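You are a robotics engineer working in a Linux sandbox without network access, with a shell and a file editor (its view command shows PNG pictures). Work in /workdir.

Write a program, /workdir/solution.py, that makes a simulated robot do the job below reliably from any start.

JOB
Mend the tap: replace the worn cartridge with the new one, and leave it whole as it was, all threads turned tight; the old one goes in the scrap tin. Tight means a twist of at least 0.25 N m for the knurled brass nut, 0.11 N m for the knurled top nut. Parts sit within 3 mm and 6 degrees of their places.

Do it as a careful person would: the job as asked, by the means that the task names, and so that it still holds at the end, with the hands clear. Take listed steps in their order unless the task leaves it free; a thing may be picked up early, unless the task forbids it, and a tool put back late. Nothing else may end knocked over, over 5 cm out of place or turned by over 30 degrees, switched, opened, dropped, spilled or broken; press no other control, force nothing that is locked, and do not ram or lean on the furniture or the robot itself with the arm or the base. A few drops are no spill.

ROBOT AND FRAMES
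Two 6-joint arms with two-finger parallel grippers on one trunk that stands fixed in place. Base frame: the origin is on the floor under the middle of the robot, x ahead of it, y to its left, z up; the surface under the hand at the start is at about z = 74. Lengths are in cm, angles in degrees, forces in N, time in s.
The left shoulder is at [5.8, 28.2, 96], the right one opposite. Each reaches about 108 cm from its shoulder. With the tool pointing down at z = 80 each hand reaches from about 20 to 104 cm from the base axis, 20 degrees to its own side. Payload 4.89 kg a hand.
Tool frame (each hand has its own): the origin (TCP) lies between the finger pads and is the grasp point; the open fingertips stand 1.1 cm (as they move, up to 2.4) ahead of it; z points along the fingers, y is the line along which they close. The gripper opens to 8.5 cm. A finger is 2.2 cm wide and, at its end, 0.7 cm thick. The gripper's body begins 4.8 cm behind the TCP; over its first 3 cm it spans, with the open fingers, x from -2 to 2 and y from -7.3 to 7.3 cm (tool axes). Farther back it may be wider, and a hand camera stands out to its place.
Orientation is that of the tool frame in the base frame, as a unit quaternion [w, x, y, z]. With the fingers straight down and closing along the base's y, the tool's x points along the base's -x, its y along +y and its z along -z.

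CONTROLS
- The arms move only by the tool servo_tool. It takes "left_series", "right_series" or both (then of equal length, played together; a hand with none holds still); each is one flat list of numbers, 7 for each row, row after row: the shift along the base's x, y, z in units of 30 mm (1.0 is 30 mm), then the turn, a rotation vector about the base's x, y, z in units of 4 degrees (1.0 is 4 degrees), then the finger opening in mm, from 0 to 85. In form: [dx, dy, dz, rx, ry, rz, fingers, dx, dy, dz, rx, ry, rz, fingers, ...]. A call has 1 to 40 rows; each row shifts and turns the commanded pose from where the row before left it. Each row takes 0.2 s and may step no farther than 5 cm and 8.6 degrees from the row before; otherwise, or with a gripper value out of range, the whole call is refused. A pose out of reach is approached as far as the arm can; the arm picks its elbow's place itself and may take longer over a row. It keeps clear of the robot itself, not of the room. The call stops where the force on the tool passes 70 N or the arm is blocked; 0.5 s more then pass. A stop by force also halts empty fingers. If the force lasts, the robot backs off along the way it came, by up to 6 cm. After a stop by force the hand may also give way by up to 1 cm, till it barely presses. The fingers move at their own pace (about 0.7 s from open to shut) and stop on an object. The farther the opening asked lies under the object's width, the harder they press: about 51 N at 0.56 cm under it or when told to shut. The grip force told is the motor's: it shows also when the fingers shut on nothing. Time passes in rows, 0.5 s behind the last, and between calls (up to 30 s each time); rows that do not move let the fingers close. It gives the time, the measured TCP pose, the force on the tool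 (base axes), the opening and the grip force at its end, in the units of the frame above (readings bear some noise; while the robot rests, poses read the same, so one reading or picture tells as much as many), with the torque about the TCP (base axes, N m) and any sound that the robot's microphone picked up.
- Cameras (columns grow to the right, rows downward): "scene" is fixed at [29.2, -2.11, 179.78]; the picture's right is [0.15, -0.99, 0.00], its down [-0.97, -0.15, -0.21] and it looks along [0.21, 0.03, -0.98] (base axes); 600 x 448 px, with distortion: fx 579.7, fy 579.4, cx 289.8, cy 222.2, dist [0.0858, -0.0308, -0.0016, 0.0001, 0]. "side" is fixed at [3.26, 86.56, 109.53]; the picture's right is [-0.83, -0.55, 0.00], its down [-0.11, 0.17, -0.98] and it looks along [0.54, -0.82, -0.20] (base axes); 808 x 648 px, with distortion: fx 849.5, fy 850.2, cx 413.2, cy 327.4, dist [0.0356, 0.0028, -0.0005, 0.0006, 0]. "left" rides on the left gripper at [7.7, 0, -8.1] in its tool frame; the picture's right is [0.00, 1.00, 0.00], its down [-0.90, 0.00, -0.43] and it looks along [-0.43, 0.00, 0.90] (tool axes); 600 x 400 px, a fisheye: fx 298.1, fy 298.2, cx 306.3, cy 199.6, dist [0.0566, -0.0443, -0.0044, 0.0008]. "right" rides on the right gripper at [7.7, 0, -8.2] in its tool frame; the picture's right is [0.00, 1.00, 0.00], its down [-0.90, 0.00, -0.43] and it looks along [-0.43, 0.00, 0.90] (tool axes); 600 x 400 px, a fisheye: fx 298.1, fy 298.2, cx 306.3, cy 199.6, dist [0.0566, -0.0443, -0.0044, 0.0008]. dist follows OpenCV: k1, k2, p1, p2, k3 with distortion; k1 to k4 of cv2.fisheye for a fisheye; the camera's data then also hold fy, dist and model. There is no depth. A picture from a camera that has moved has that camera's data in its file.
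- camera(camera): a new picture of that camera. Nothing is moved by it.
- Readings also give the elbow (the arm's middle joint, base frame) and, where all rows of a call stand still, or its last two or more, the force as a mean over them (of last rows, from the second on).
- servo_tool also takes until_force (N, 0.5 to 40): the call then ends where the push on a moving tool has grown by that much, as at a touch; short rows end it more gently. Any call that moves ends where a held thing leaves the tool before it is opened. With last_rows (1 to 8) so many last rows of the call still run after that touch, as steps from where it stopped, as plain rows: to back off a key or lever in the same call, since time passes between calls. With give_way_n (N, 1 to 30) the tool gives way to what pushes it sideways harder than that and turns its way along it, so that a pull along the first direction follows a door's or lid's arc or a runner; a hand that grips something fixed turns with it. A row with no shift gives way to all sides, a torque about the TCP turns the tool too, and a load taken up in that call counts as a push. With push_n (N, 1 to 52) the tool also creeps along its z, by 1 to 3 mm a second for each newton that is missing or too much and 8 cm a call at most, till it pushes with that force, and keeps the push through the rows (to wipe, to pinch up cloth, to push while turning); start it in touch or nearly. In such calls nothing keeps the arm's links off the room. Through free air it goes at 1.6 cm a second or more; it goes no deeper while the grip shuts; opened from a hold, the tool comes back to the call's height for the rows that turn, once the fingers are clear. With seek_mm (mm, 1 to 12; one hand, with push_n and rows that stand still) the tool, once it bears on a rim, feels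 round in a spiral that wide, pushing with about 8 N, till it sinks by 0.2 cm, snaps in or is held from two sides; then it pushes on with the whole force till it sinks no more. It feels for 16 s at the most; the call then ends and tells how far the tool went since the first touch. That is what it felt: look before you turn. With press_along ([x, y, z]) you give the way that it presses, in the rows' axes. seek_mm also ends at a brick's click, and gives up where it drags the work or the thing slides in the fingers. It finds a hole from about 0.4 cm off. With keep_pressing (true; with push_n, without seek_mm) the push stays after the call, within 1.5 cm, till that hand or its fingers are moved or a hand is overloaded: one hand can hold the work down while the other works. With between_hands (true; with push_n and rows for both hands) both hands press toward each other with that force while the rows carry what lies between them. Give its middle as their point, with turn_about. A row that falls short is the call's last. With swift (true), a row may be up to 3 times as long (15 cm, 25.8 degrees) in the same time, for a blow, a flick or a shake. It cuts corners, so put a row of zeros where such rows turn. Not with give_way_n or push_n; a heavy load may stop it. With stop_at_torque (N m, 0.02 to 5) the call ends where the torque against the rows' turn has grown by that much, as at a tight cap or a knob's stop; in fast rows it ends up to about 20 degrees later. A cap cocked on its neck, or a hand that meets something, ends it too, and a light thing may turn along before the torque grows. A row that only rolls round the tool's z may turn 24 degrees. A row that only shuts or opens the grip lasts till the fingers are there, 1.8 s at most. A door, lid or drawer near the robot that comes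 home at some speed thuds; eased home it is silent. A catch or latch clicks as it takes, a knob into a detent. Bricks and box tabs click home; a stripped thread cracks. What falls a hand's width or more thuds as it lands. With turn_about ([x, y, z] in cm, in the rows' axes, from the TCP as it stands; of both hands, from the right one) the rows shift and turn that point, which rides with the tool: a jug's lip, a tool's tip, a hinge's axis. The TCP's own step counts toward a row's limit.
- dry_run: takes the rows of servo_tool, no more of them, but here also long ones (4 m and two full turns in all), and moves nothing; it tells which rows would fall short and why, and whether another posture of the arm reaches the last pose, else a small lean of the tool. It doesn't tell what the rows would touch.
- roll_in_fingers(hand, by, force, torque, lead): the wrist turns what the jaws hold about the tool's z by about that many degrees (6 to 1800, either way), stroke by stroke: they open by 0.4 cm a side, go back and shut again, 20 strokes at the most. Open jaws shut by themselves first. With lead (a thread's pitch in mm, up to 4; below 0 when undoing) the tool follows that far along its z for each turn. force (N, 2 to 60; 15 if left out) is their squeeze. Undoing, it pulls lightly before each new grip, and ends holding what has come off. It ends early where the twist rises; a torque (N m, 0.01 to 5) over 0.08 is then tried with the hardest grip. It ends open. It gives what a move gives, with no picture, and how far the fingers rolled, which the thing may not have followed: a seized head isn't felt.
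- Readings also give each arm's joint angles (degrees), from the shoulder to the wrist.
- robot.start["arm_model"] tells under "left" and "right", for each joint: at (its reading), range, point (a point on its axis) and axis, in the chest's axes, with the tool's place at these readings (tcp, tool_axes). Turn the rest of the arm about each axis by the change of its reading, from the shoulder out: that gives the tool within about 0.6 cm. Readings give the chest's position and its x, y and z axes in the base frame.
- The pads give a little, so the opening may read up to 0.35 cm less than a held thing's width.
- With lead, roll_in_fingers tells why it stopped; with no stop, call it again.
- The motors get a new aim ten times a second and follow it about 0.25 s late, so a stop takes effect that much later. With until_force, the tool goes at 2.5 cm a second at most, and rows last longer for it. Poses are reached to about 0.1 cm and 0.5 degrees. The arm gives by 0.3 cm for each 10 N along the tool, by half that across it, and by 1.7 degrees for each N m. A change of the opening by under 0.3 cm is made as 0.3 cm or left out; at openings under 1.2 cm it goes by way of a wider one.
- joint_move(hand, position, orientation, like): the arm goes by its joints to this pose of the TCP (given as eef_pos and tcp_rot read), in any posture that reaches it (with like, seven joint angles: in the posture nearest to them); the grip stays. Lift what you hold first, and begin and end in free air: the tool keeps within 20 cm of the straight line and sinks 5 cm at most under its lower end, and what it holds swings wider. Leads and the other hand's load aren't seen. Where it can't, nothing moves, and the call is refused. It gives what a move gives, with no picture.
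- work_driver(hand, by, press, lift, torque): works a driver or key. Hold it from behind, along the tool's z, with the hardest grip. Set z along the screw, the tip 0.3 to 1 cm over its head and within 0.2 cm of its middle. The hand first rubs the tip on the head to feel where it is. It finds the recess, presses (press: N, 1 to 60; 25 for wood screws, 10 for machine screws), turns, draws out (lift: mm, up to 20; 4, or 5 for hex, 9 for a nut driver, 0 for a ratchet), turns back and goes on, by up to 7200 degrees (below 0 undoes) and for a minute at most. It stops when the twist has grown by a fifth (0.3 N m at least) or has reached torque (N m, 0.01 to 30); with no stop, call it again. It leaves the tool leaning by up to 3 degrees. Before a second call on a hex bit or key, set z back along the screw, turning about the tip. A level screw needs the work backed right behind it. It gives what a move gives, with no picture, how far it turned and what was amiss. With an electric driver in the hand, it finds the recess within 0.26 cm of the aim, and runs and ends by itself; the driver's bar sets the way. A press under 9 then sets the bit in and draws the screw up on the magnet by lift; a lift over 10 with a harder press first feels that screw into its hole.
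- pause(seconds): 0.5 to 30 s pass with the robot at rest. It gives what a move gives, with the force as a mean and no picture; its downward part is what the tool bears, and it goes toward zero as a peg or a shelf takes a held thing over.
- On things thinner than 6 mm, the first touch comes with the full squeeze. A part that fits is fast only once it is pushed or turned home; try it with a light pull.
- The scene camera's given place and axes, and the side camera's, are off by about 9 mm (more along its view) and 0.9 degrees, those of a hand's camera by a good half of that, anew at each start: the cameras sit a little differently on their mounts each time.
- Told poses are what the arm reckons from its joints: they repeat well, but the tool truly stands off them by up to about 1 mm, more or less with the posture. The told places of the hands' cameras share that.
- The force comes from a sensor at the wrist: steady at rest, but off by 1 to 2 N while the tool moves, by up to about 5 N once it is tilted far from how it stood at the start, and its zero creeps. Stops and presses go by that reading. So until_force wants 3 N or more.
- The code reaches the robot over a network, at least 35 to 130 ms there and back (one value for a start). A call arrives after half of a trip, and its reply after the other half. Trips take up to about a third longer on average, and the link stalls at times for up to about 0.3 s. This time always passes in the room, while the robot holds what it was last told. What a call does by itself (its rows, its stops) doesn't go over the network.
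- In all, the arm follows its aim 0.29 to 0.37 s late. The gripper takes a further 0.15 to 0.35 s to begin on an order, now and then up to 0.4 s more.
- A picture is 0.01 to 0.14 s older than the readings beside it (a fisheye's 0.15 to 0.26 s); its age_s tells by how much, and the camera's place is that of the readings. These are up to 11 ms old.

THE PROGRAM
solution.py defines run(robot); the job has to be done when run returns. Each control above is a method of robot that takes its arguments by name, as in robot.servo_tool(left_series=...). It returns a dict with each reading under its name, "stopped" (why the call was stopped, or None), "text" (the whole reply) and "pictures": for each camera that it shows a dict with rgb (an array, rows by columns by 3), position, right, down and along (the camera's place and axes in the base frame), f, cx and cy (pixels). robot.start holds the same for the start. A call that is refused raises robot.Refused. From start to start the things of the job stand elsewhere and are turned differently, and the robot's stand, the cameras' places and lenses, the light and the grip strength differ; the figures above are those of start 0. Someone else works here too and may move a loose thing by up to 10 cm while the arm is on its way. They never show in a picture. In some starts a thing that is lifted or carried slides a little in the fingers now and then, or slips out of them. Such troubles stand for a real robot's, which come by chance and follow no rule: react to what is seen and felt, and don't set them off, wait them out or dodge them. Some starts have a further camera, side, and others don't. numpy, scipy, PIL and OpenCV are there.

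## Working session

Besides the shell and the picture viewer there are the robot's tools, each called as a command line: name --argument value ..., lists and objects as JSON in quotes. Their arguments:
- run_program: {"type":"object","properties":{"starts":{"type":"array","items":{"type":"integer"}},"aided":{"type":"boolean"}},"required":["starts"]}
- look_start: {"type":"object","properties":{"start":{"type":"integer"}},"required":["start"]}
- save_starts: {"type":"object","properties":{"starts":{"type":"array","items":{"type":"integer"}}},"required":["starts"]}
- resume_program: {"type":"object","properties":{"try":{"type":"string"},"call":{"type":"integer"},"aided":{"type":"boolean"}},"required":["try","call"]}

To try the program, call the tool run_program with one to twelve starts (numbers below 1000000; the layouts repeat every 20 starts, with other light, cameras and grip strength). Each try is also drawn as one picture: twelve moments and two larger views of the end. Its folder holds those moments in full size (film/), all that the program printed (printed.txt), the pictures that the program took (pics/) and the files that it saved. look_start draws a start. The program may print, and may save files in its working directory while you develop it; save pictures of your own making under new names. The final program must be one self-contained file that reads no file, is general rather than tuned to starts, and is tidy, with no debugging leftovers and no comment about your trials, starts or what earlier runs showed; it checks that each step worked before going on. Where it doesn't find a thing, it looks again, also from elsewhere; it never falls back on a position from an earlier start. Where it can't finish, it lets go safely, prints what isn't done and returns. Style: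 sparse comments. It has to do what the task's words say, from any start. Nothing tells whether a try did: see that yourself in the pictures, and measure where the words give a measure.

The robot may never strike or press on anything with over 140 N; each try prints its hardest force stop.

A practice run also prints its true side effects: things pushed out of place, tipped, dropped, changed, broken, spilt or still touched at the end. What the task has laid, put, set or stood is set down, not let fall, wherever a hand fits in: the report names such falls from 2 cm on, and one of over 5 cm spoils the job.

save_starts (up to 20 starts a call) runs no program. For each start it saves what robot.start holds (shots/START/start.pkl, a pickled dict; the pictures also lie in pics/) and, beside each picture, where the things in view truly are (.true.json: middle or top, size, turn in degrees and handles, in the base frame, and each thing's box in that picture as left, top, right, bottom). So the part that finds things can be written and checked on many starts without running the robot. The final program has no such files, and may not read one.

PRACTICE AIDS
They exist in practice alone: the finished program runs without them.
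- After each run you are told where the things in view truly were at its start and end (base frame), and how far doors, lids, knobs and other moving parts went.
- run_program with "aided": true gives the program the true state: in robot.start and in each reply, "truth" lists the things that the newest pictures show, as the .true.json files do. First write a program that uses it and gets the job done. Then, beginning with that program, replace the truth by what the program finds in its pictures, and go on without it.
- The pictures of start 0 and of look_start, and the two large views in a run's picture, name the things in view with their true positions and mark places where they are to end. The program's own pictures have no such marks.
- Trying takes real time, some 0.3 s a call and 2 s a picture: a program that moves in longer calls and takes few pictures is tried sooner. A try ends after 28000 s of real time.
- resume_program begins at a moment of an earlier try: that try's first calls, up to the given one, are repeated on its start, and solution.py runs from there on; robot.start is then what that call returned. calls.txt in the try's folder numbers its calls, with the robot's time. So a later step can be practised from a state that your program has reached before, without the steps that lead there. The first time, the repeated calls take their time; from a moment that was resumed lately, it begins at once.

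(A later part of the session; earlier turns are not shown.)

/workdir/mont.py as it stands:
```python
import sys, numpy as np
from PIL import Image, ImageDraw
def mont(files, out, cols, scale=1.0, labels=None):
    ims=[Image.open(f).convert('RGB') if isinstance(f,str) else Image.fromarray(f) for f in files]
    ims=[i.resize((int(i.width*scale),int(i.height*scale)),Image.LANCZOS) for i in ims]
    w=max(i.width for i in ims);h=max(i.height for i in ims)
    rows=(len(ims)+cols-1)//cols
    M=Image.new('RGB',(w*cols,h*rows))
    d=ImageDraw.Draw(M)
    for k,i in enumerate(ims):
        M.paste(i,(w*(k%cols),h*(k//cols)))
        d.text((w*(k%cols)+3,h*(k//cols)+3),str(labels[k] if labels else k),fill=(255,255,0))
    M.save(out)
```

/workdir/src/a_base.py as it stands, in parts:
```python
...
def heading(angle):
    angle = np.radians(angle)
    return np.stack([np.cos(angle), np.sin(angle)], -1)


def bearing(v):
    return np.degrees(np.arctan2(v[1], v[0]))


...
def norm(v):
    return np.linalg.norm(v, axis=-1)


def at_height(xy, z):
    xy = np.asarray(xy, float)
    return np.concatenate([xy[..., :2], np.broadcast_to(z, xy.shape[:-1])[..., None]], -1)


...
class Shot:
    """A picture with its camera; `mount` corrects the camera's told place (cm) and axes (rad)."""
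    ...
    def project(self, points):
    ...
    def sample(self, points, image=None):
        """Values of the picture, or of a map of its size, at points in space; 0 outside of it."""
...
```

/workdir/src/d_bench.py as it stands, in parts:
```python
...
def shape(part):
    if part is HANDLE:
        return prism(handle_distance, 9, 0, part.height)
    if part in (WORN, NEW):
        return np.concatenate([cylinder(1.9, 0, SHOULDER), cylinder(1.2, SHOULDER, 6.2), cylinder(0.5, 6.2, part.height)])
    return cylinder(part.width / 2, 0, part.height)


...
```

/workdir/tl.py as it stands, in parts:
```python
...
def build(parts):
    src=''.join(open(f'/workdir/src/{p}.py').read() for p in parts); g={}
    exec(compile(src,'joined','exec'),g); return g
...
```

```bash
cd /workdir; cat runs/013_start21/log.txt | cut -c1-260
```

```text
[   7.7]   pic 000_find_tap [ 45.97 -15.96 115.99   0.    20.04] new cartridge(93.8, -7.2, 78.6, 68.0, 0) handle(79.7, -7.0, 86.0, -90.0, 0) dome(83.0, -7.0, 83.3, -90.0, 0) top nut(83.0, -7.0, 87.7, -90.0, 0)
[   7.7]   pic 001_find_tap [ 45.93  16.08 116.01   0.09  19.92]
[  14.5]   pic 002_overview [ 68.89   8.91 112.05  -0.12   5.04] leaflet(88.9, 22.7, 88.3, -94.0, 0)
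[  16.8]   pic 003_overview [ 68.91  -9.13 112.02  -0.12   5.04] scrap tin(77.0, -24.5, 75.4, -90.0, 0)
[  19.1]   pic 004_overview [ 74.92 -23.12 110.06  -0.12   5.16]
[  22.2]   pic 005_survey [ 82.99 -16.45 101.03  -0.11  -0.11]
[  25.0]   pic 006_survey [83.04 -7.52 96.53 59.84 -0.04]
[  26.7]   pic 007_survey [ 83.04  -7.54  96.53 119.74   0.04]
[  28.2]   pic 008_survey [ 83.06  -7.5   92.54 119.74   0.04]
[  30.2]   pic 009_survey [ 80.   -11.53  94.61  89.84   0.16]
[  33.3]   pic 010_survey [ 81.01 -10.5   93.04  15.06  -0.1 ]
[  34.9]   pic 011_survey [83.   -7.5  92.53 15.06 -0.11]
[  36.8]   pic 012_survey [82.99 -7.52 95.06 45.03  0.04]
[  43.6] bench right {'tap': array([82.97, -7.04,  0.  ]), 'handle': array([ 82.97,  -7.04, 180.  ]), 'leaflet': array([89.22, 22.71, -4.  ]), 'wall': array([112.47,   6.46,   0.  ]), 'tin': array([ 76.97, -24.54,   0.  ]), 'new cartridge': array([93.92, -7.18
[  49.4]   pic 013_before_top [82.93 -7.1  92.26 -0.34  0.34]
[ 118.9]   pic 014_gripped_top [ 82.96  -7.06  90.11 119.9   -0.2 ] handle(79.7, -7.0, 85.8, -90.0, 4) top nut(82.9, -7.0, 88.3, -90.0, 0)
[ 120.8] pulled top nut [-0.9 -1.1 -0.5] 2.45
[ 122.1]   pic 015_lifted_top [ 82.92  -7.03  92.18 119.74  -0.1 ] top nut(82.9, -7.0, 90.3, -90.0, 0) worn cartridge(82.9, -7.0, 83.1, -90.0, 0)
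[ 129.5] set down top nut [ 88.97 -18.04  90.  ] 0.03
[ 132.6]   pic 016_see_top [ 89.   -18.03  83.06  29.8   -0.08] top nut(89.0, -18.0, 74.8, 180.0, 0)
[ 132.6] see top nut [ 89.12 -17.89   0.  ] 1.18 [ 88.97 -18.02   0.  ]
[ 135.4]   pic 017_before_handle [82.92 -7.04 92.23 15.06  0.13]
[ 140.2]   pic 018_gripped_handle [82.92 -7.09 87.51 15.06  0.13]
[ 142.1] pulled handle [-1.  -1.  -1.6] 4.01
[ 143.8]   pic 019_lifted_handle [82.93 -7.1  92.19 15.06  0.13] handle(79.7, -7.0, 90.5, -90.0, 4)
[ 150.8] set down handle [ 73.97   1.96 225.  ] -0.01
[ 153.9]   pic 020_see_handle [73.97  1.86 82.94 59.85 -0.21] handle(71.8, -0.3, 74.9, -45.0, 0) brass nut(83.0, -7.0, 83.0, -90.0, 0)
[ 153.9] see handle [  74.12    1.96 -135.75] 0.95 [  74.06    2.03 -135.5 ]
[ 157.9]   pic 021_before_dome [83.02 -7.01 92.23 14.93 -0.04]
[ 163.7]   pic 022_gripped_dome [82.93 -7.01 84.53 14.93 -0.04]
[ 165.6]   !!  ['heard: pop'] [82.94 -7.06 86.3  14.93 -0.04] 5.45 [-1.  -1.2 -0.8]
[ 165.6] pulled dome [-1.  -1.2 -0.8] 5.45
[ 167.9]   pic 023_lifted_dome [82.94 -7.05 92.16 14.93 -0.04] dome(83.0, -7.0, 91.0, -90.0, 0)
[ 175.3] set down dome [ 73.97 -14.04 225.  ] 0.05
[ 178.2]   pic 024_see_dome [ 73.95 -14.04  83.18  59.75  -0.06] dome(74.0, -14.0, 75.5, -45.0, 0)
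[ 178.2] see dome [ 73.97 -14.04   0.  ] 0.98 [ 74.01 -14.06   0.  ]
[ 181.3]   pic 025_before_brass [82.95 -7.03 92.21 -0.11 -0.  ]
[ 254.3]   pic 026_gripped_brass [ 82.96  -7.05  85.46 119.9   -0.  ] brass nut(83.0, -7.0, 83.9, -88.0, 0)
[ 256.2] pulled brass nut [-0.9 -1.  -0.7] 4.75
[ 258.2]   pic 027_lifted_brass [ 82.95  -7.04  92.26 119.9   -0.04] red pressure ring(83.0, -7.0, 83.3, -90.0, 0) brass nut(82.9, -7.0, 90.7, -88.0, 0)
[ 265.8] set down brass nut [73.97 10.96 90.  ] 0.09
[ 268.7]   pic 028_see_brass [73.94 10.94 83.06 30.02 -0.22] brass nut(74.0, 10.9, 75.0, -178.0, 0)
[ 268.7] see brass nut [73.97 10.96  0.  ] 0.93 [73.94 10.9   0.  ]
[ 274.2]   pic 029_before_pressure [82.91 -6.98 92.17 15.17 -0.11]
[ 279.8]   pic 030_gripped_pressure [82.92 -7.   85.43 15.17 -0.11]
[ 281.8] pulled pressure ring [-0.8 -0.8 -0.1] 3.41
[ 284.0]   pic 031_lifted_pressure [82.93 -7.   92.19 15.17 -0.11] red pressure ring(83.0, -7.0, 90.1, -90.0, 0)
[ 290.9] set down pressure ring [ 91.97 -14.04 195.  ] 0.05
[ 293.8]   pic 032_see_pressure [ 91.92 -13.99  83.06  30.16   0.22] red pressure ring(92.0, -13.9, 74.5, -75.0, 0)
[ 293.8] see pressure ring [ 91.97 -13.89   0.  ] 1.00 [ 91.88 -13.97   0.  ]
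[ 296.8]   pic 033_before_worn [82.93 -7.   92.25 15.4   0.11]
[ 302.4]   pic 034_gripped_worn [82.94 -7.05 85.64 15.4   0.11]
[ 304.3] pulled worn cartridge [ -1.   -0.8 -13.3] 2.40
[ 306.6]   pic 035_lifted_worn [82.9  -7.02 93.22 15.4   0.11] worn cartridge(82.8, -7.0, 90.7, -90.0, 0)
[ 306.6]   pic 036_locate_tin [82.9  -7.02 93.22 15.4   0.11]
[ 306.6] tin [ 76.97 -24.54] 0.00 0.70
[ 311.2]   pic 037_locate_tin [ 76.88 -24.48  88.05   0.46   0.34] worn cartridge(76.8, -24.5, 85.6, -105.0, 0)
[ 311.2] tin [ 76.97 -24.54] 0.00 0.79
[ 316.5] set down worn cartridge [ 76.97 -24.54   0.  ] 0.01
[ 319.4]   pic 038_binned_worn [ 76.88 -24.52  88.04   0.46   0.34] worn cartridge(76.8, -24.5, 79.0, -105.0, 0)
[ 322.3]   pic 039_see_new [93.41 -7.33 87.76 30.25 15.05]
[ 322.3] see new cartridge [93.52 -7.38] 0.37 [93.83 -7.16] 0.83
[ 329.0]   pic 040_gripped_new [93.45 -7.4  81.32 30.19 14.92] new cartridge(93.9, -7.3, 78.7, 68.0, 0)
[ 340.6] set down new cartridge [68.97 -9.04 30.  ] 0.05
[ 345.5]   pic 041_read_lug [75.4  -5.24 86.5  30.27  0.03] new cartridge(69.1, -9.0, 78.6, 68.0, 0)
[ 345.5] lug [68.77 -9.04] 0.15 (array([68.82, -8.96]), np.float64(-21.82587298513772))
[ 347.4]   pic 042_see_new [68.79 -8.87 87.61  8.26 -0.12]
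[ 347.4] see new cartridge [68.82 -8.96] 0.29 [69.05 -8.99] 0.84
[ 354.0]   pic 043_gripped_new [69.06 -9.01 81.13  8.26  0.25] new cartridge(69.1, -9.1, 78.7, 68.0, 0)
[ 364.4]   pic 044_over_new [  82.95   -7.05   93.25 -150.09    0.11] new cartridge(82.9, -7.0, 90.8, -90.0, 0)
[ 370.7] inserted 0.19 [-3.4 -0.9 18.7]
[ 370.7]   pic 045_in_new [  82.96   -7.03   85.81 -150.09   -0.33] new cartridge(82.9, -7.0, 83.3, -90.0, 1)
[ 374.1]   pic 046_after_new [  82.94   -7.03   92.27 -150.09   -0.33]
[ 380.3]   pic 047_see_pressure [ 91.82 -13.87  83.16  30.02  -0.16]
[ 380.3] see pressure ring [ 91.88 -13.97   0.  ] 1.00 [ 91.88 -13.96   0.  ]
[ 387.1]   pic 048_gripped_pressure [ 91.84 -13.93  76.59  30.02   0.08] red pressure ring(91.9, -13.9, 74.5, -75.0, 0)
[ 394.4]   pic 049_over_pressure [83.   -6.96 92.19 30.02 -0.16] red pressure ring(83.1, -6.9, 90.1, -75.0, 1)
[ 399.2] touch pressure ring 0.21 [-0.5 -1.4  1.1]
[ 402.3]   pic 050_after_pressure [83.   -6.97 92.23 30.02 -0.16] red pressure ring(83.1, -6.9, 83.5, -75.0, 1)
[ 405.5]   pic 051_see_brass [73.99 10.92 82.96 30.02 -0.16]
[ 405.5] see brass nut [74.09 11.05  0.  ] 0.93 [73.95 10.93  0.  ]
[ 411.0]   pic 052_gripped_brass [73.98 10.95 76.49 30.02 -0.16] brass nut(74.0, 10.9, 75.1, -178.0, 0)
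[ 417.2]   pic 053_over_brass [ 82.99  -7.01  92.19 120.1   -0.21] brass nut(83.0, -7.0, 90.8, -87.0, 0)
[ 422.1] touch brass nut -0.03 [-0.5 -0.7  1.1]
[ 425.4] twist brass nut 120.00 -0.03 [82.97 -7.04 84.82  0.    0.  ] [-0.1 -1.2  1. ] None
[ 432.5] twist brass nut 240.00 0.01 [82.97 -7.04 84.89  0.    0.  ] [-0.6 -0.3  0.2] None
[ 439.9] twist brass nut 360.00 -0.01 [82.97 -7.04 84.84  0.    0.  ] [-0.2 -0.4  0.4] None
[ 447.3] twist brass nut 480.00 0.00 [82.97 -7.04 84.79  0.    0.  ] [-0.8 -0.9 -0.1] None
[ 455.6] twist brass nut 600.00 -0.01 [82.97 -7.04 84.74  0.    0.  ] [-1.1 -0.8 -1.8] None
[ 464.5] twist brass nut 720.00 -0.01 [82.97 -7.04 84.69  0.    0.  ] [ 0.  -1.5 -2.2] None
[ 474.4] twist brass nut 840.00 -0.08 [82.97 -7.04 84.64  0.    0.  ] [-0.9 -1.6  0. ] None
[ 488.2] twist brass nut 960.00 0.07 [82.97 -7.04 84.59  0.    0.  ] [ 0.5  0.5 -0.5] None
[ 500.8] twist brass nut 1080.00 0.32 [82.97 -7.04 84.54  0.    0.  ] [ 0.8 -0.8  0.5] None
[ 509.1]   !! stopped in row 3 (right hand): the torque grew by the amount asked; the commanded pose is now the measured one [] [ 83.04  -7.05  84.45 112.84  -0.06] 4.73 [ 0.4  0.1 -0.2]
[ 509.1] twist brass nut 1087.16 -0.47 [ 82.97  -7.04  84.45 112.84   0.  ] [ 0.4  0.1 -0.2] stopped in row 3 (right hand): the torque grew by the amount asked; the commanded pose is now the measured one
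[ 519.0] twist brass nut 1200.00 0.25 [82.97 -7.04 84.45  0.    0.  ] [-0.9 -0.7 -0.4] None
[ 527.0]   !! stopped in row 3 (right hand): the torque grew by the amount asked; the commanded pose is now the measured one [] [ 82.97  -7.    84.43 117.84   0.1 ] 4.80 [ 1.  -1.3 -0.3]
[ 527.0] twist brass nut 1202.16 -0.50 [ 82.97  -7.04  84.43 117.84   0.  ] [ 1.  -1.3 -0.3] stopped in row 3 (right hand): the torque grew by the amount asked; the commanded pose is now the measured one
[ 537.9] twist brass nut 1320.00 0.35 [82.97 -7.04 84.43  0.    0.  ] [-0.1 -3.9  0.6] None
[ 545.9]   !! stopped in row 3 (right hand): the torque grew by the amount asked; the commanded pose is now the measured one [] [ 83.04  -7.08  84.52 118.31  -0.  ] 4.80 [ 0.4 -0.8  0.1]
[ 545.9] twist brass nut 1321.69 -0.45 [ 82.97  -7.04  84.52 118.31   0.  ] [ 0.4 -0.8  0.1] stopped in row 3 (right hand): the torque grew by the amount asked; the commanded pose is now the measured one
[ 556.3] twist brass nut 1440.00 0.38 [82.97 -7.04 84.52  0.    0.  ] [-0.5 -1.4  0. ] None
[ 556.3] tight after 1440.00
[ 559.4]   pic 054_after_brass [83.01 -7.09 92.28  1.26 -0.11] new cartridge(82.9, -7.0, 83.1, -91.0, 0) brass nut(83.0, -7.0, 83.0, -97.0, 0)
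[ 562.2]   pic 055_see_dome [ 74.06 -14.16  83.23  61.02   0.21]
[ 562.2] see dome [ 74.01 -14.06   0.  ] 0.98 [ 74.04 -14.09   0.  ]
[ 569.8]   pic 056_gripped_dome [ 74.03 -14.04  76.7   60.     0.21]
[ 577.8]   pic 057_over_dome [82.94 -7.09 92.13 60.   -0.43] dome(82.9, -7.1, 91.0, -45.0, 1)
[ 582.9] touch dome 0.11 [-0.6 -1.5  1. ]
[ 584.9] pressed -0.01 [-3.1 -0.8 21.1] []
[ 588.6]   pic 058_after_dome [82.96 -7.08 92.19 60.   -0.06] dome(83.0, -7.0, 83.5, -46.0, 0)
[ 591.4]   pic 059_see_handle [74.08  1.96 82.94 29.43 -0.11]
[ 591.4] see handle [  74.06    2.03 -135.  ] 0.94 [  74.07    2.02 -135.22]
[ 597.2]   pic 060_gripped_handle [74.13  1.97 76.51 29.91 -0.14] handle(71.8, -0.3, 74.9, -46.0, 0)
[ 602.6]   pic 061_over_handle [ 83.    -7.04  92.17 -14.93  -0.2 ] handle(79.7, -7.0, 90.6, -91.0, 0)
[ 606.6] touch handle 0.02 [-0.5 -1.1  1.3]
[ 609.3]   pic 062_after_handle [ 82.95  -7.04  92.22 -14.82  -0.2 ] handle(79.8, -7.0, 85.8, -91.0, 4)
[ 612.3]   pic 063_see_top [ 89.   -18.05  83.12  29.8   -0.23]
[ 612.3] see top nut [ 89.12 -18.02   0.  ] 1.18 [ 88.97 -18.03   0.  ]
[ 617.2]   pic 064_gripped_top [ 88.95 -18.05  76.53  29.8   -0.23]
[ 623.0]   pic 065_over_top [ 82.96  -7.04  92.25 119.9   -0.14] top nut(82.9, -7.0, 90.5, -90.0, 0)
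[ 626.2] touch top nut -0.02 [-0.5 -0.9  1.2]
[ 629.5] twist top nut 120.00 0.00 [82.97 -7.04 89.63  0.    0.  ] [ 0.7 -1.3  2.9] None
[ 636.5] twist top nut 240.00 -0.02 [82.97 -7.04 89.72  0.    0.  ] [-1.1 -0.6 -0.4] None
[ 643.8] twist top nut 360.00 0.01 [82.97 -7.04 89.68  0.    0.  ] [4.2 0.4 0.8] None
[ 652.5] twist top nut 480.00 -0.02 [82.97 -7.04 89.65  0.    0.  ] [-0.6 -0.8  0.8] None
[ 659.7] twist top nut 600.00 0.00 [82.97 -7.04 89.62  0.    0.  ] [0.7 1.7 0.1] None
[ 667.1] twist top nut 720.00 0.00 [82.97 -7.04 89.58  0.    0.  ] [-1.  -0.6  0. ] None
[ 674.4] twist top nut 840.00 0.00 [82.97 -7.04 89.55  0.    0.  ] [-0.4 -1.1  0.3] None
[ 687.0] twist top nut 960.00 0.01 [82.97 -7.04 89.52  0.    0.  ] [-0.4 -0.2  0.4] None
[ 699.6] twist top nut 1080.00 0.09 [82.97 -7.04 89.48  0.    0.  ] [ 0.8  1.2 -0.1] None
[ 705.7]   !! stopped in row 3 (right hand): the torque grew by the amount asked; the commanded pose is now the measured one [] [ 83.01  -7.05  89.47 113.83  -0.25] 2.45 [-1.  -1.2  0.3]
[ 705.7] twist top nut 1086.17 -0.08 [ 82.97  -7.04  89.47 113.83   0.  ] [-1.  -1.2  0.3] stopped in row 3 (right hand): the torque grew by the amount asked; the commanded pose is now the measured one
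[ 715.9] twist top nut 1200.00 0.16 [82.97 -7.04 89.47  0.    0.  ] [-0.6 -1.1  0.7] None
[ 721.9]   !! stopped in row 3 (right hand): the torque grew by the amount asked; the commanded pose is now the measured one [] [ 83.02  -7.05  89.44 118.5   -0.31] 2.47 [-0.7 -1.2 -0.4]
[ 721.9] twist top nut 1201.50 -0.18 [ 82.97  -7.04  89.44 118.5    0.  ] [-0.7 -1.2 -0.4] stopped in row 3 (right hand): the torque grew by the amount asked; the commanded pose is now the measured one
[ 731.9] twist top nut 1320.00 0.12 [82.97 -7.04 89.44  0.    0.  ] [-1.2 -0.8  1. ] None
[ 738.0]   !! stopped in row 3 (right hand): the torque grew by the amount asked; the commanded pose is now the measured one [] [ 83.03  -7.05  89.46 117.33  -0.37] 2.47 [-0.6 -1.7  0.5]
[ 738.0] twist top nut 1322.67 -0.14 [ 82.97  -7.04  89.46 117.33   0.  ] [-0.6 -1.7  0.5] stopped in row 3 (right hand): the torque grew by the amount asked; the commanded pose is now the measured one
[ 748.0] twist top nut 1440.00 0.08 [82.97 -7.04 89.46  0.    0.  ] [-1.2 -0.1  0.3] None
[ 753.6]   !! stopped in row 3 (right hand): the torque grew by the amount asked; the commanded pose is now the measured one [] [ 83.02  -7.04  89.44 117.33  -0.47] 2.47 [-0.4 -1.1  0.2]
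[ 753.6] twist top nut 1442.67 -0.17 [ 82.97  -7.04  89.44 117.33   0.  ] [-0.4 -1.1  0.2] stopped in row 3 (right hand): the torque grew by the amount asked; the commanded pose is now the measured one
[ 763.3] twist top nut 1560.00 0.18 [82.97 -7.04 89.44  0.    0.  ] [-1.  -1.6  0. ] None
[ 763.3] tight after 1560.00
[ 765.8]   pic 066_after_top [82.99 -7.02 92.27  0.23 -0.57] new cartridge(82.9, -7.0, 83.1, -92.0, 0) handle(79.8, -6.9, 86.0, -92.0, 0) top nut(83.0, -7.0, 87.7, -99.0, 0)
[ 772.0] top 14.40
[ 774.8]   pic 067_end_top [ 68.94  -9.03 112.02   0.23   4.82]
```

```bash
cd /workdir; for s in 0 4; do echo == $s; grep -n -A40 "binned" runs/013_start$s/log.txt | cut -c1-250; done; echo == 11; tail -22 runs/013_start11/log.txt | cut -c1-250; sed -n 330,345p runs/013_start21/calls.txt | cut -c1-300; ls runs/013_start21 | tail -8
```

```text
== 0
60:[ 337.4]   pic 038_binned_worn [ 52.24 -14.53  87.99  -0.11   0.  ] worn cartridge(52.1, -14.5, 79.0, -101.0, 0)
61-[ 340.1]   pic 039_read_lug [51.5   5.63 86.52 44.77 -0.34]
62-[ 340.1] lug [46.28  0.32] 0.19 (array([46.17,  0.33]), np.float64(-52.88467237900932))
63-[ 342.1]   pic 040_see_new [46.09  0.36 87.65 67.16  0.32]
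64-[ 342.1] see new cartridge [46.17  0.33] 0.31 [46.32  0.57] 0.60
65-[ 347.7]   pic 041_gripped_new [46.31  0.66 81.12 67.16  0.13] new cartridge(46.3, 0.3, 78.7, 36.0, 0)
66-[ 356.5]   pic 042_over_new [ 58.06   2.91  93.18 -59.9    0.16] new cartridge(57.7, 3.3, 90.7, -90.0, 1)
67-[ 361.2] inserted 3.80 [ 0.4 -0.3  0.9]
68-[ 361.2]   pic 043_in_new [ 58.25   2.69  89.35 -60.     0.38] new cartridge(58.0, 3.0, 87.3, -90.0, 6)
69-[ 361.2] Traceback (most recent call last):
70-  File "solution.py", line 1182, in run
71-    job.mend()
72-    ~~~~~~~~^^
73-  File "solution.py", line 1171, in mend
74-    self.fit_new()
75-    ~~~~~~~~~~~~^^
76-  File "solution.py", line 1115, in fit_new
77-    self.insert(wrap(arm.pose[3] + 180 - lug))
78-    ~~~~~~~~~~~^^^^^^^^^^^^^^^^^^^^^^^^^^^^^^^
79-  File "solution.py", line 1132, in insert
80-    raise Failed("the new cartridge does not go home")
81-<run_path>.Failed: the new cartridge does not go home
82-
83-[ 361.2]   pic 044_fail_new [ 58.25   2.69  89.35 -60.     0.38]
84-[ 363.2]   pic 045_fail_new [ 58.23   2.66  94.93 -60.     0.38] new cartridge(58.0, 3.0, 92.9, -90.0, 6)
85-[ 367.3]   pic 046_overview [ 43.92  18.97 111.95   0.02   5.27] new cartridge(43.7, 18.9, 109.8, -30.0, 1)
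86-[ 370.3]   pic 047_overview [ 43.94   0.98 111.88   0.02   5.27] new cartridge(43.8, 0.9, 109.8, -30.0, 1)
87-[ 373.2]   pic 048_overview [ 49.95 -13.02 109.91   0.02   5.27] new cartridge(49.8, -13.1, 107.8, -30.0, 1)
== 4
68:[ 353.6]   pic 044_binned_worn [  45.38  -10.43   88.02 -120.09    4.99] worn cartridge(45.0, -11.1, 79.0, 135.0, 0)
69-[ 360.3]   pic 045_read_lug [50.29 15.38 86.48 74.73 -0.14]
70-[ 360.3] lug [48.29  8.17] 0.17 (array([48.39,  8.19]), np.float64(106.49024387673865))
71-[ 362.8]   pic 046_see_new [48.29  8.07 87.57 31.43 -0.03]
72-[ 362.8] see new cartridge [48.59  8.19] 0.29 [48.68  8.35] 0.72
73-[ 370.6]   pic 047_gripped_new [48.71  8.34 81.04 31.43 -0.03] new cartridge(48.4, 8.3, 78.7, -164.0, 0)
74-[ 378.2]   pic 048_over_new [ 58.    -7.01  93.22 104.95   0.16] new cartridge(58.0, -7.4, 90.8, -90.0, 0)
75-[ 384.6] inserted 0.00 [-3.4  3.4 18. ]
76-[ 384.6]   pic 049_in_new [ 57.94  -6.82  85.6  105.11   0.37] new cartridge(57.9, -7.1, 83.5, -89.0, 0)
77-[ 388.2]   pic 050_after_new [ 57.92  -6.97  92.28 105.11   0.02]
78-[ 391.0]   pic 051_see_pressure [67.96 -2.96 83.07 60.26  0.06]
79-[ 391.0] see pressure ring [67.92 -3.02  0.  ] 0.99 [67.91 -3.03  0.  ]
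80-[ 396.7]   pic 052_gripped_pressure [67.92 -2.95 76.65 60.26  0.06]
81-[ 404.0]   pic 053_over_pressure [57.95 -6.98 92.19 59.85  0.06] red pressure ring(57.9, -7.0, 90.0, 14.0, 0)
82-[ 408.6] touch pressure ring 0.43 [-0.4 -0.3  0.1]
83-[ 408.6]   pic 054_stuck_pressure [58.02 -6.99 85.78 59.85  0.06] red pressure ring(58.0, -7.0, 83.6, 14.0, 0)
84-[ 408.6] Traceback (most recent call last):
85-  File "solution.py", line 1182, in run
86-    job.mend()
87-    ~~~~~~~~^^
88-  File "solution.py", line 1173, in mend
89-    self.put_on(part)
90-    ~~~~~~~~~~~^^^^^^
91-  File "solution.py", line 1153, in put_on
92-    raise Failed(f"the {part.name} does not go on")
93-<run_path>.Failed: the pressure ring does not go on
94-
95-[ 408.6]   pic 055_fail_pressure [58.02 -6.99 85.78 59.85  0.06]
96-[ 410.8]   pic 056_fail_pressure [58.   -7.   94.94 59.85  0.06] red pressure ring(58.0, -7.0, 92.8, 14.0, 0)
97-[ 414.8]   pic 057_overview [ 44.03   8.99 111.92  -0.11   4.7 ] red pressure ring(44.2, 9.0, 109.8, -46.0, 5)
98-[ 417.7]   pic 058_overview [ 44.    -9.01 111.91   0.01   4.7 ] red pressure ring(44.2, -9.0, 109.8, -46.0, 5)
99-[ 420.4]   pic 059_overview [ 50.03 -23.03 109.92   0.01   4.7 ] red pressure ring(50.2, -23.0, 107.8, -46.0, 5)
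== 11
[ 126.8]   pic 015_lifted_top [ 83.     2.96  92.27 120.15  -0.02] handle(79.7, 3.0, 85.8, -90.0, 4) top nut(82.9, 3.0, 90.4, -87.0, 0) worn cartridge(82.9, 3.0, 83.1, -90.0, 0)
[ 129.1]   !! stopped in row 8 (left hand): the held thing left the tool; the commanded pose is now the measured one ['heard: thud'] [76.75 -1.89 87.39 77.82 -0.03] 2.03 [ 0.5 -0.3 -0.2]
[ 129.1] elf.go(raised(pose, min(HOVER, 3.5 + bottom)))
    ~~~~~~~^^^^^^^^^^^^^^^^^^^^^^^^^^^^^^^^^^^^^^^^
  File "solution.py", line 701, in go
    if self.arm.move(*self.route(goal), step=2.0 if self.held else 3.0, rest=2):
       ~~~~~~~~~~~~~^^^^^^^^^^^^^^^^^^^^^^^^^^^^^^^^^^^^^^^^^^^^^^^^^^^^^^^^^^^
  File "solution.py", line 455, in move
    return self.send(rows + [self.row()] * rest, **options)
           ~~~~~~~~~^^^^^^^^^^^^^^^^^^^^^^^^^^^^^^^^^^^^^^^
  File "solution.py", line 1213, in _send2
    try: return _send(self, rows, **o)
                ~~~~~^^^^^^^^^^^^^^^^^
  File "solution.py", line 446, in send
    raise Slipped("it left the fingers")
<run_path>.Slipped: it left the fingers

[ 129.1]   pic 016_fail_top [76.75 -1.89 87.39 77.82 -0.03] top nut(70.0, -5.2, 75.2, 138.0, 90) scrap tin(77.0, -14.8, 75.4, -88.0, 0)
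[ 132.8]   pic 017_fail_top [76.73 -1.92 95.01 77.82 -0.03] top nut(69.3, -4.4, 75.2, 135.0, 87)
[ 136.0]   pic 018_overview [ 68.94  19.   112.     0.25   5.27]
[ 138.4]   pic 019_overview [ 68.93   0.98 111.97   0.25   5.27]
[ 140.7]   pic 020_overview [ 72.72 -11.22 110.     0.26  11.14]
330 562.2 s camera
331 563.3 s servo_tool
332 564.4 s servo_tool
333 565.4 s servo_tool
334 567.9 s servo_tool
335 569.8 s servo_tool
336 569.8 s camera
337 571.9 s servo_tool
338 575.7 s servo_tool
339 576.8 s servo_tool
340 577.8 s servo_tool
341 577.9 s camera
342 581.3 s servo_tool
343 582.9 s servo_tool
344 584.9 s servo_tool
345 587.0 s servo_tool
067_end_top.pk
calls.txt
film
film.png
log.txt
pics
printed.txt
solution.py
```

```bash
cd /workdir; ls -l --time-style=full-iso runs/013_start21/000* runs/013_start21/067* runs/013_start21/film.png | cut -c30-; cat tl.py | head -40
cat > pk.py <<'E'
#!/usr/bin/env python3
# pk.py cols scale [crop=l,t,r,b] run/NNN ...   -> v/m.png
import sys, glob, pickle, cv2, numpy as np
def path(s):
    r, n = s.split('/'); a, b = r.split('_'); g = sorted(glob.glob(f'/workdir/runs/{a}_start{b}/{n}*.pk' if n[0].isdigit() else f'/workdir/runs/{a}_start{b}/*{n}*.pk')); return g
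def load(p):
    if not p.endswith('.pk'): p = path(p)[0]
    P = pickle.load(open(p, 'rb')); P['rgb'] = cv2.imdecode(P['png'], 1); P['file'] = p; return P
def mont(ims, cols, out='/workdir/v/m.png'):
    h = max(i.shape[0] for i in ims); w = max(i.shape[1] for i in ims)
    M = np.zeros((-(-len(ims) // cols) * h, cols * w, 3), np.uint8)
    for k, i in enumerate(ims): M[k // cols * h:k // cols * h + i.shape[0], k % cols * w:k % cols * w + i.shape[1]] = i
    cv2.imwrite(out, M[..., ::-1])
def label(im, t):
    im = np.ascontiguousarray(im); cv2.putText(im, t, (3, 12), 0, 0.42, (0, 0, 0), 3); cv2.putText(im, t, (3, 12), 0, 0.42, (255, 255, 0), 1); return im
if __name__ == '__main__':
    cols, sc = int(sys.argv[1]), float(sys.argv[2]); crop = None; ims = []
    for a in sys.argv[3:]:
        if a.startswith('crop='): crop = list(map(int, a[5:].split(','))); continue
        for p in path(a):
            im = load(p)['rgb']
            if crop: im = im[crop[1]:crop[3], crop[0]:crop[2]]
            ims.append(label(cv2.resize(im, None, fx=sc, fy=sc, interpolation=cv2.INTER_CUBIC if sc > 1 else cv2.INTER_AREA), p.split('start')[1][:-3]))
    mont(ims, cols)
E
python3 pk.py 4 1.5 crop=190,130,430,340 013_21/044 013_0/042 013_4/048 013_0/043 013_21/049 013_21/053 013_21/057 013_21/061 013_21/065 013_21/015 013_21/035 013_21/040
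```

```text
600 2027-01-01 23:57:44.291049354 +0000 runs/013_start21/000_find_tap.pk
534 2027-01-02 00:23:31.514464834 +0000 runs/013_start21/067_end_top.pk
102 1970-01-01 00:00:00.000000000 +0000 runs/013_start21/film.png
import sys,pickle,json,glob,os,importlib.util
import numpy as np
from mont import *
def build(parts):
    src=''.join(open(f'/workdir/src/{p}.py').read() for p in parts); g={}
    exec(compile(src,'joined','exec'),g); return g
SURV=sorted(glob.glob('/workdir/runs/01[12]_start*'),key=lambda s:int(s.split('start')[1]))
def load(run,tag): return pickle.load(open(f'{run}/{tag}.pkl','rb'))
def truth(run):
    T={}
    for f in sorted(glob.glob(run+'/*.pkl')):
        for t in pickle.load(open(f,'rb')).get('truth') or []:
            if 'centre' in t: T.setdefault(t['name'],t)
    return T
def u8(a): return np.clip(a,0,255).astype(np.uint8)
_c={}
def calib(G,run):
    f=run+'/mount.npy'
    if not os.path.exists(f):
        c=np.array(truth(run)['chrome dome']['centre'][:2])
        m,b=G['calibrate']([G['Shot'](load(run,t)) for t in ['v0','v1','v2','v3','k0','k1','k2','k3','k4','k5']],c,88.4); np.save(f,np.r_[m,b])
    v=np.load(f); return v[:6],v[6:]
```

View /workdir/v/m.png

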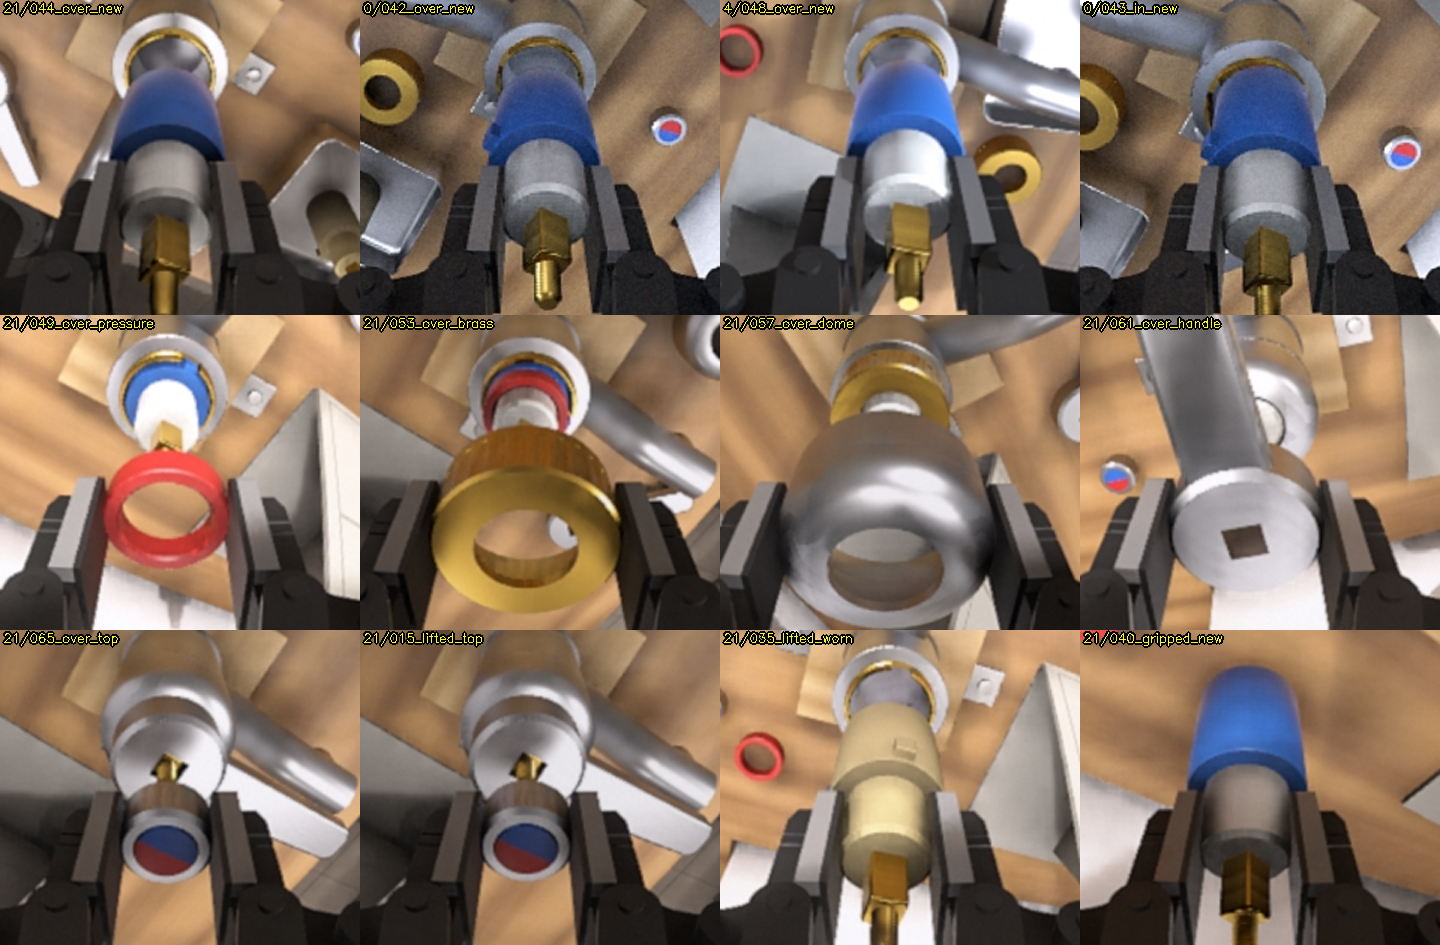

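```bash
cd /workdir; cat > t_neck.py <<'E'
import pk, tl, numpy as np, cv2
G = tl.build(['a_base','b_see']); globals().update(G)
np.set_printoptions(precision=2, suppress=True)
def fit_neck(shot, centre, z):
    rgb = shot.rgb.astype(np.float32)
    blue = (rgb[..., 2] - rgb[..., 0]) / (rgb[..., 2] + rgb[..., 0] + 40)
    centre = np.array(centre[:2], float)
    for search in (0.6, 0.3, 0.15):
        spokes = heading(bearing(shot.place[:2] - centre) + np.arange(-60, 61, 4.0))
        radii = 1.2 + np.linspace(-search, search, 41)
        profile = shot.sample(at_height(centre + spokes[:, None] * radii[:, None], z), blue)
        slope = ndimage.gaussian_filter1d(profile, 0.045 * 20 / search, axis=1, order=1, mode="nearest")
        best = slope.argmax(1); edge = centre + spokes * radii[best, None]
        fit = least_squares(lambda v: norm(edge - v) - 1.2, centre, loss="cauchy", f_scale=0.03); centre = fit.x
    return centre, np.mean((np.abs(fit.fun) < 0.07) & (best % 40 > 0))
ims=[]
for s in '013_21/039 013_21/041 013_21/042 013_0/039 013_0/040 013_4/045 013_4/046 013_21/040 013_21/043 013_0/041 013_4/047 013_21/044 013_0/042 013_4/048'.split():
    P = pk.load(s); sh = Shot(P, P['mount']); t = [t for t in P['truth'] if t['name'] == 'new cartridge'][0]['centre']
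    z = t[2] - 4.65 + 4.3 if t[2] > 79 else 78.3
    c, share = fit_neck(sh, np.array(t[:2]) + [0.3, -0.2], z)
    d = c - t[:2]; away = heading(bearing(c - sh.place[:2]))
    print(s, t, c, 'err', d, 'away %.2f' % (d @ away), share)
    im = cv2.resize(P['rgb'], None, fx=3, fy=3, interpolation=cv2.INTER_CUBIC)
    for r in (1.2, 1.75):
        for p in sh.project(at_height(c + r * heading(np.arange(0, 360, 15.)), z)): cv2.circle(im, tuple(np.round(p * 3 + 1).astype(int)), 1, (255, 0, 0), -1)
    u, v = np.round(sh.project([*c, z]) * 3).astype(int); im = np.pad(im, ((200, 200), (200, 200), (0, 0)))
    ims.append(pk.label(im[v + 200 - 130:v + 200 + 130, u + 200 - 130:u + 200 + 130], s))
pk.mont(ims, 5)
E
python3 t_neck.py
```

```text
013_21/039 [93.8, -7.2, 78.6] [93.65 -7.25] err [-0.15 -0.05] away -0.16 1.0
013_21/041 [69.1, -9.0, 78.6] [69.72 -8.84] err [0.62 0.16] away 0.62 0.5806451612903226
013_21/042 [69.1, -9.0, 78.6] [68.88 -9.  ] err [-0.22  0.  ] away -0.22 1.0
013_0/039 [46.3, 0.2, 78.6] [47.    0.23] err [0.7  0.03] away 0.64 0.7096774193548387
013_0/040 [46.3, 0.2, 78.6] [46.19  0.29] err [-0.11  0.09] away 0.05 1.0
013_4/045 [48.4, 8.3, 78.6] [49.03  8.12] err [ 0.63 -0.18] away 0.64 0.5806451612903226
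013_4/046 [48.4, 8.3, 78.6] [48.4   8.19] err [ 0.   -0.11] away -0.06 1.0
013_21/040 [93.9, -7.3, 78.7] [93.71 -7.21] err [-0.19  0.09] away -0.13 1.0
013_21/043 [69.1, -9.1, 78.7] [68.93 -9.03] err [-0.17  0.07] away -0.16 1.0
013_0/041 [46.3, 0.3, 78.7] [46.18  0.3 ] err [-0.12 -0.  ] away -0.04 1.0
013_4/047 [48.4, 8.3, 78.7] [48.43  8.16] err [ 0.03 -0.14] away -0.05 1.0
013_21/044 [82.9, -7.0, 90.8] [83.09 -6.99] err [0.19 0.01] away -0.17 1.0
013_0/042 [57.7, 3.3, 90.7] [57.87  3.27] err [ 0.17 -0.03] away 0.12 1.0
013_4/048 [58.0, -7.4, 90.8] [58.09 -7.34] err [0.09 0.06] away 0.03 1.0
```

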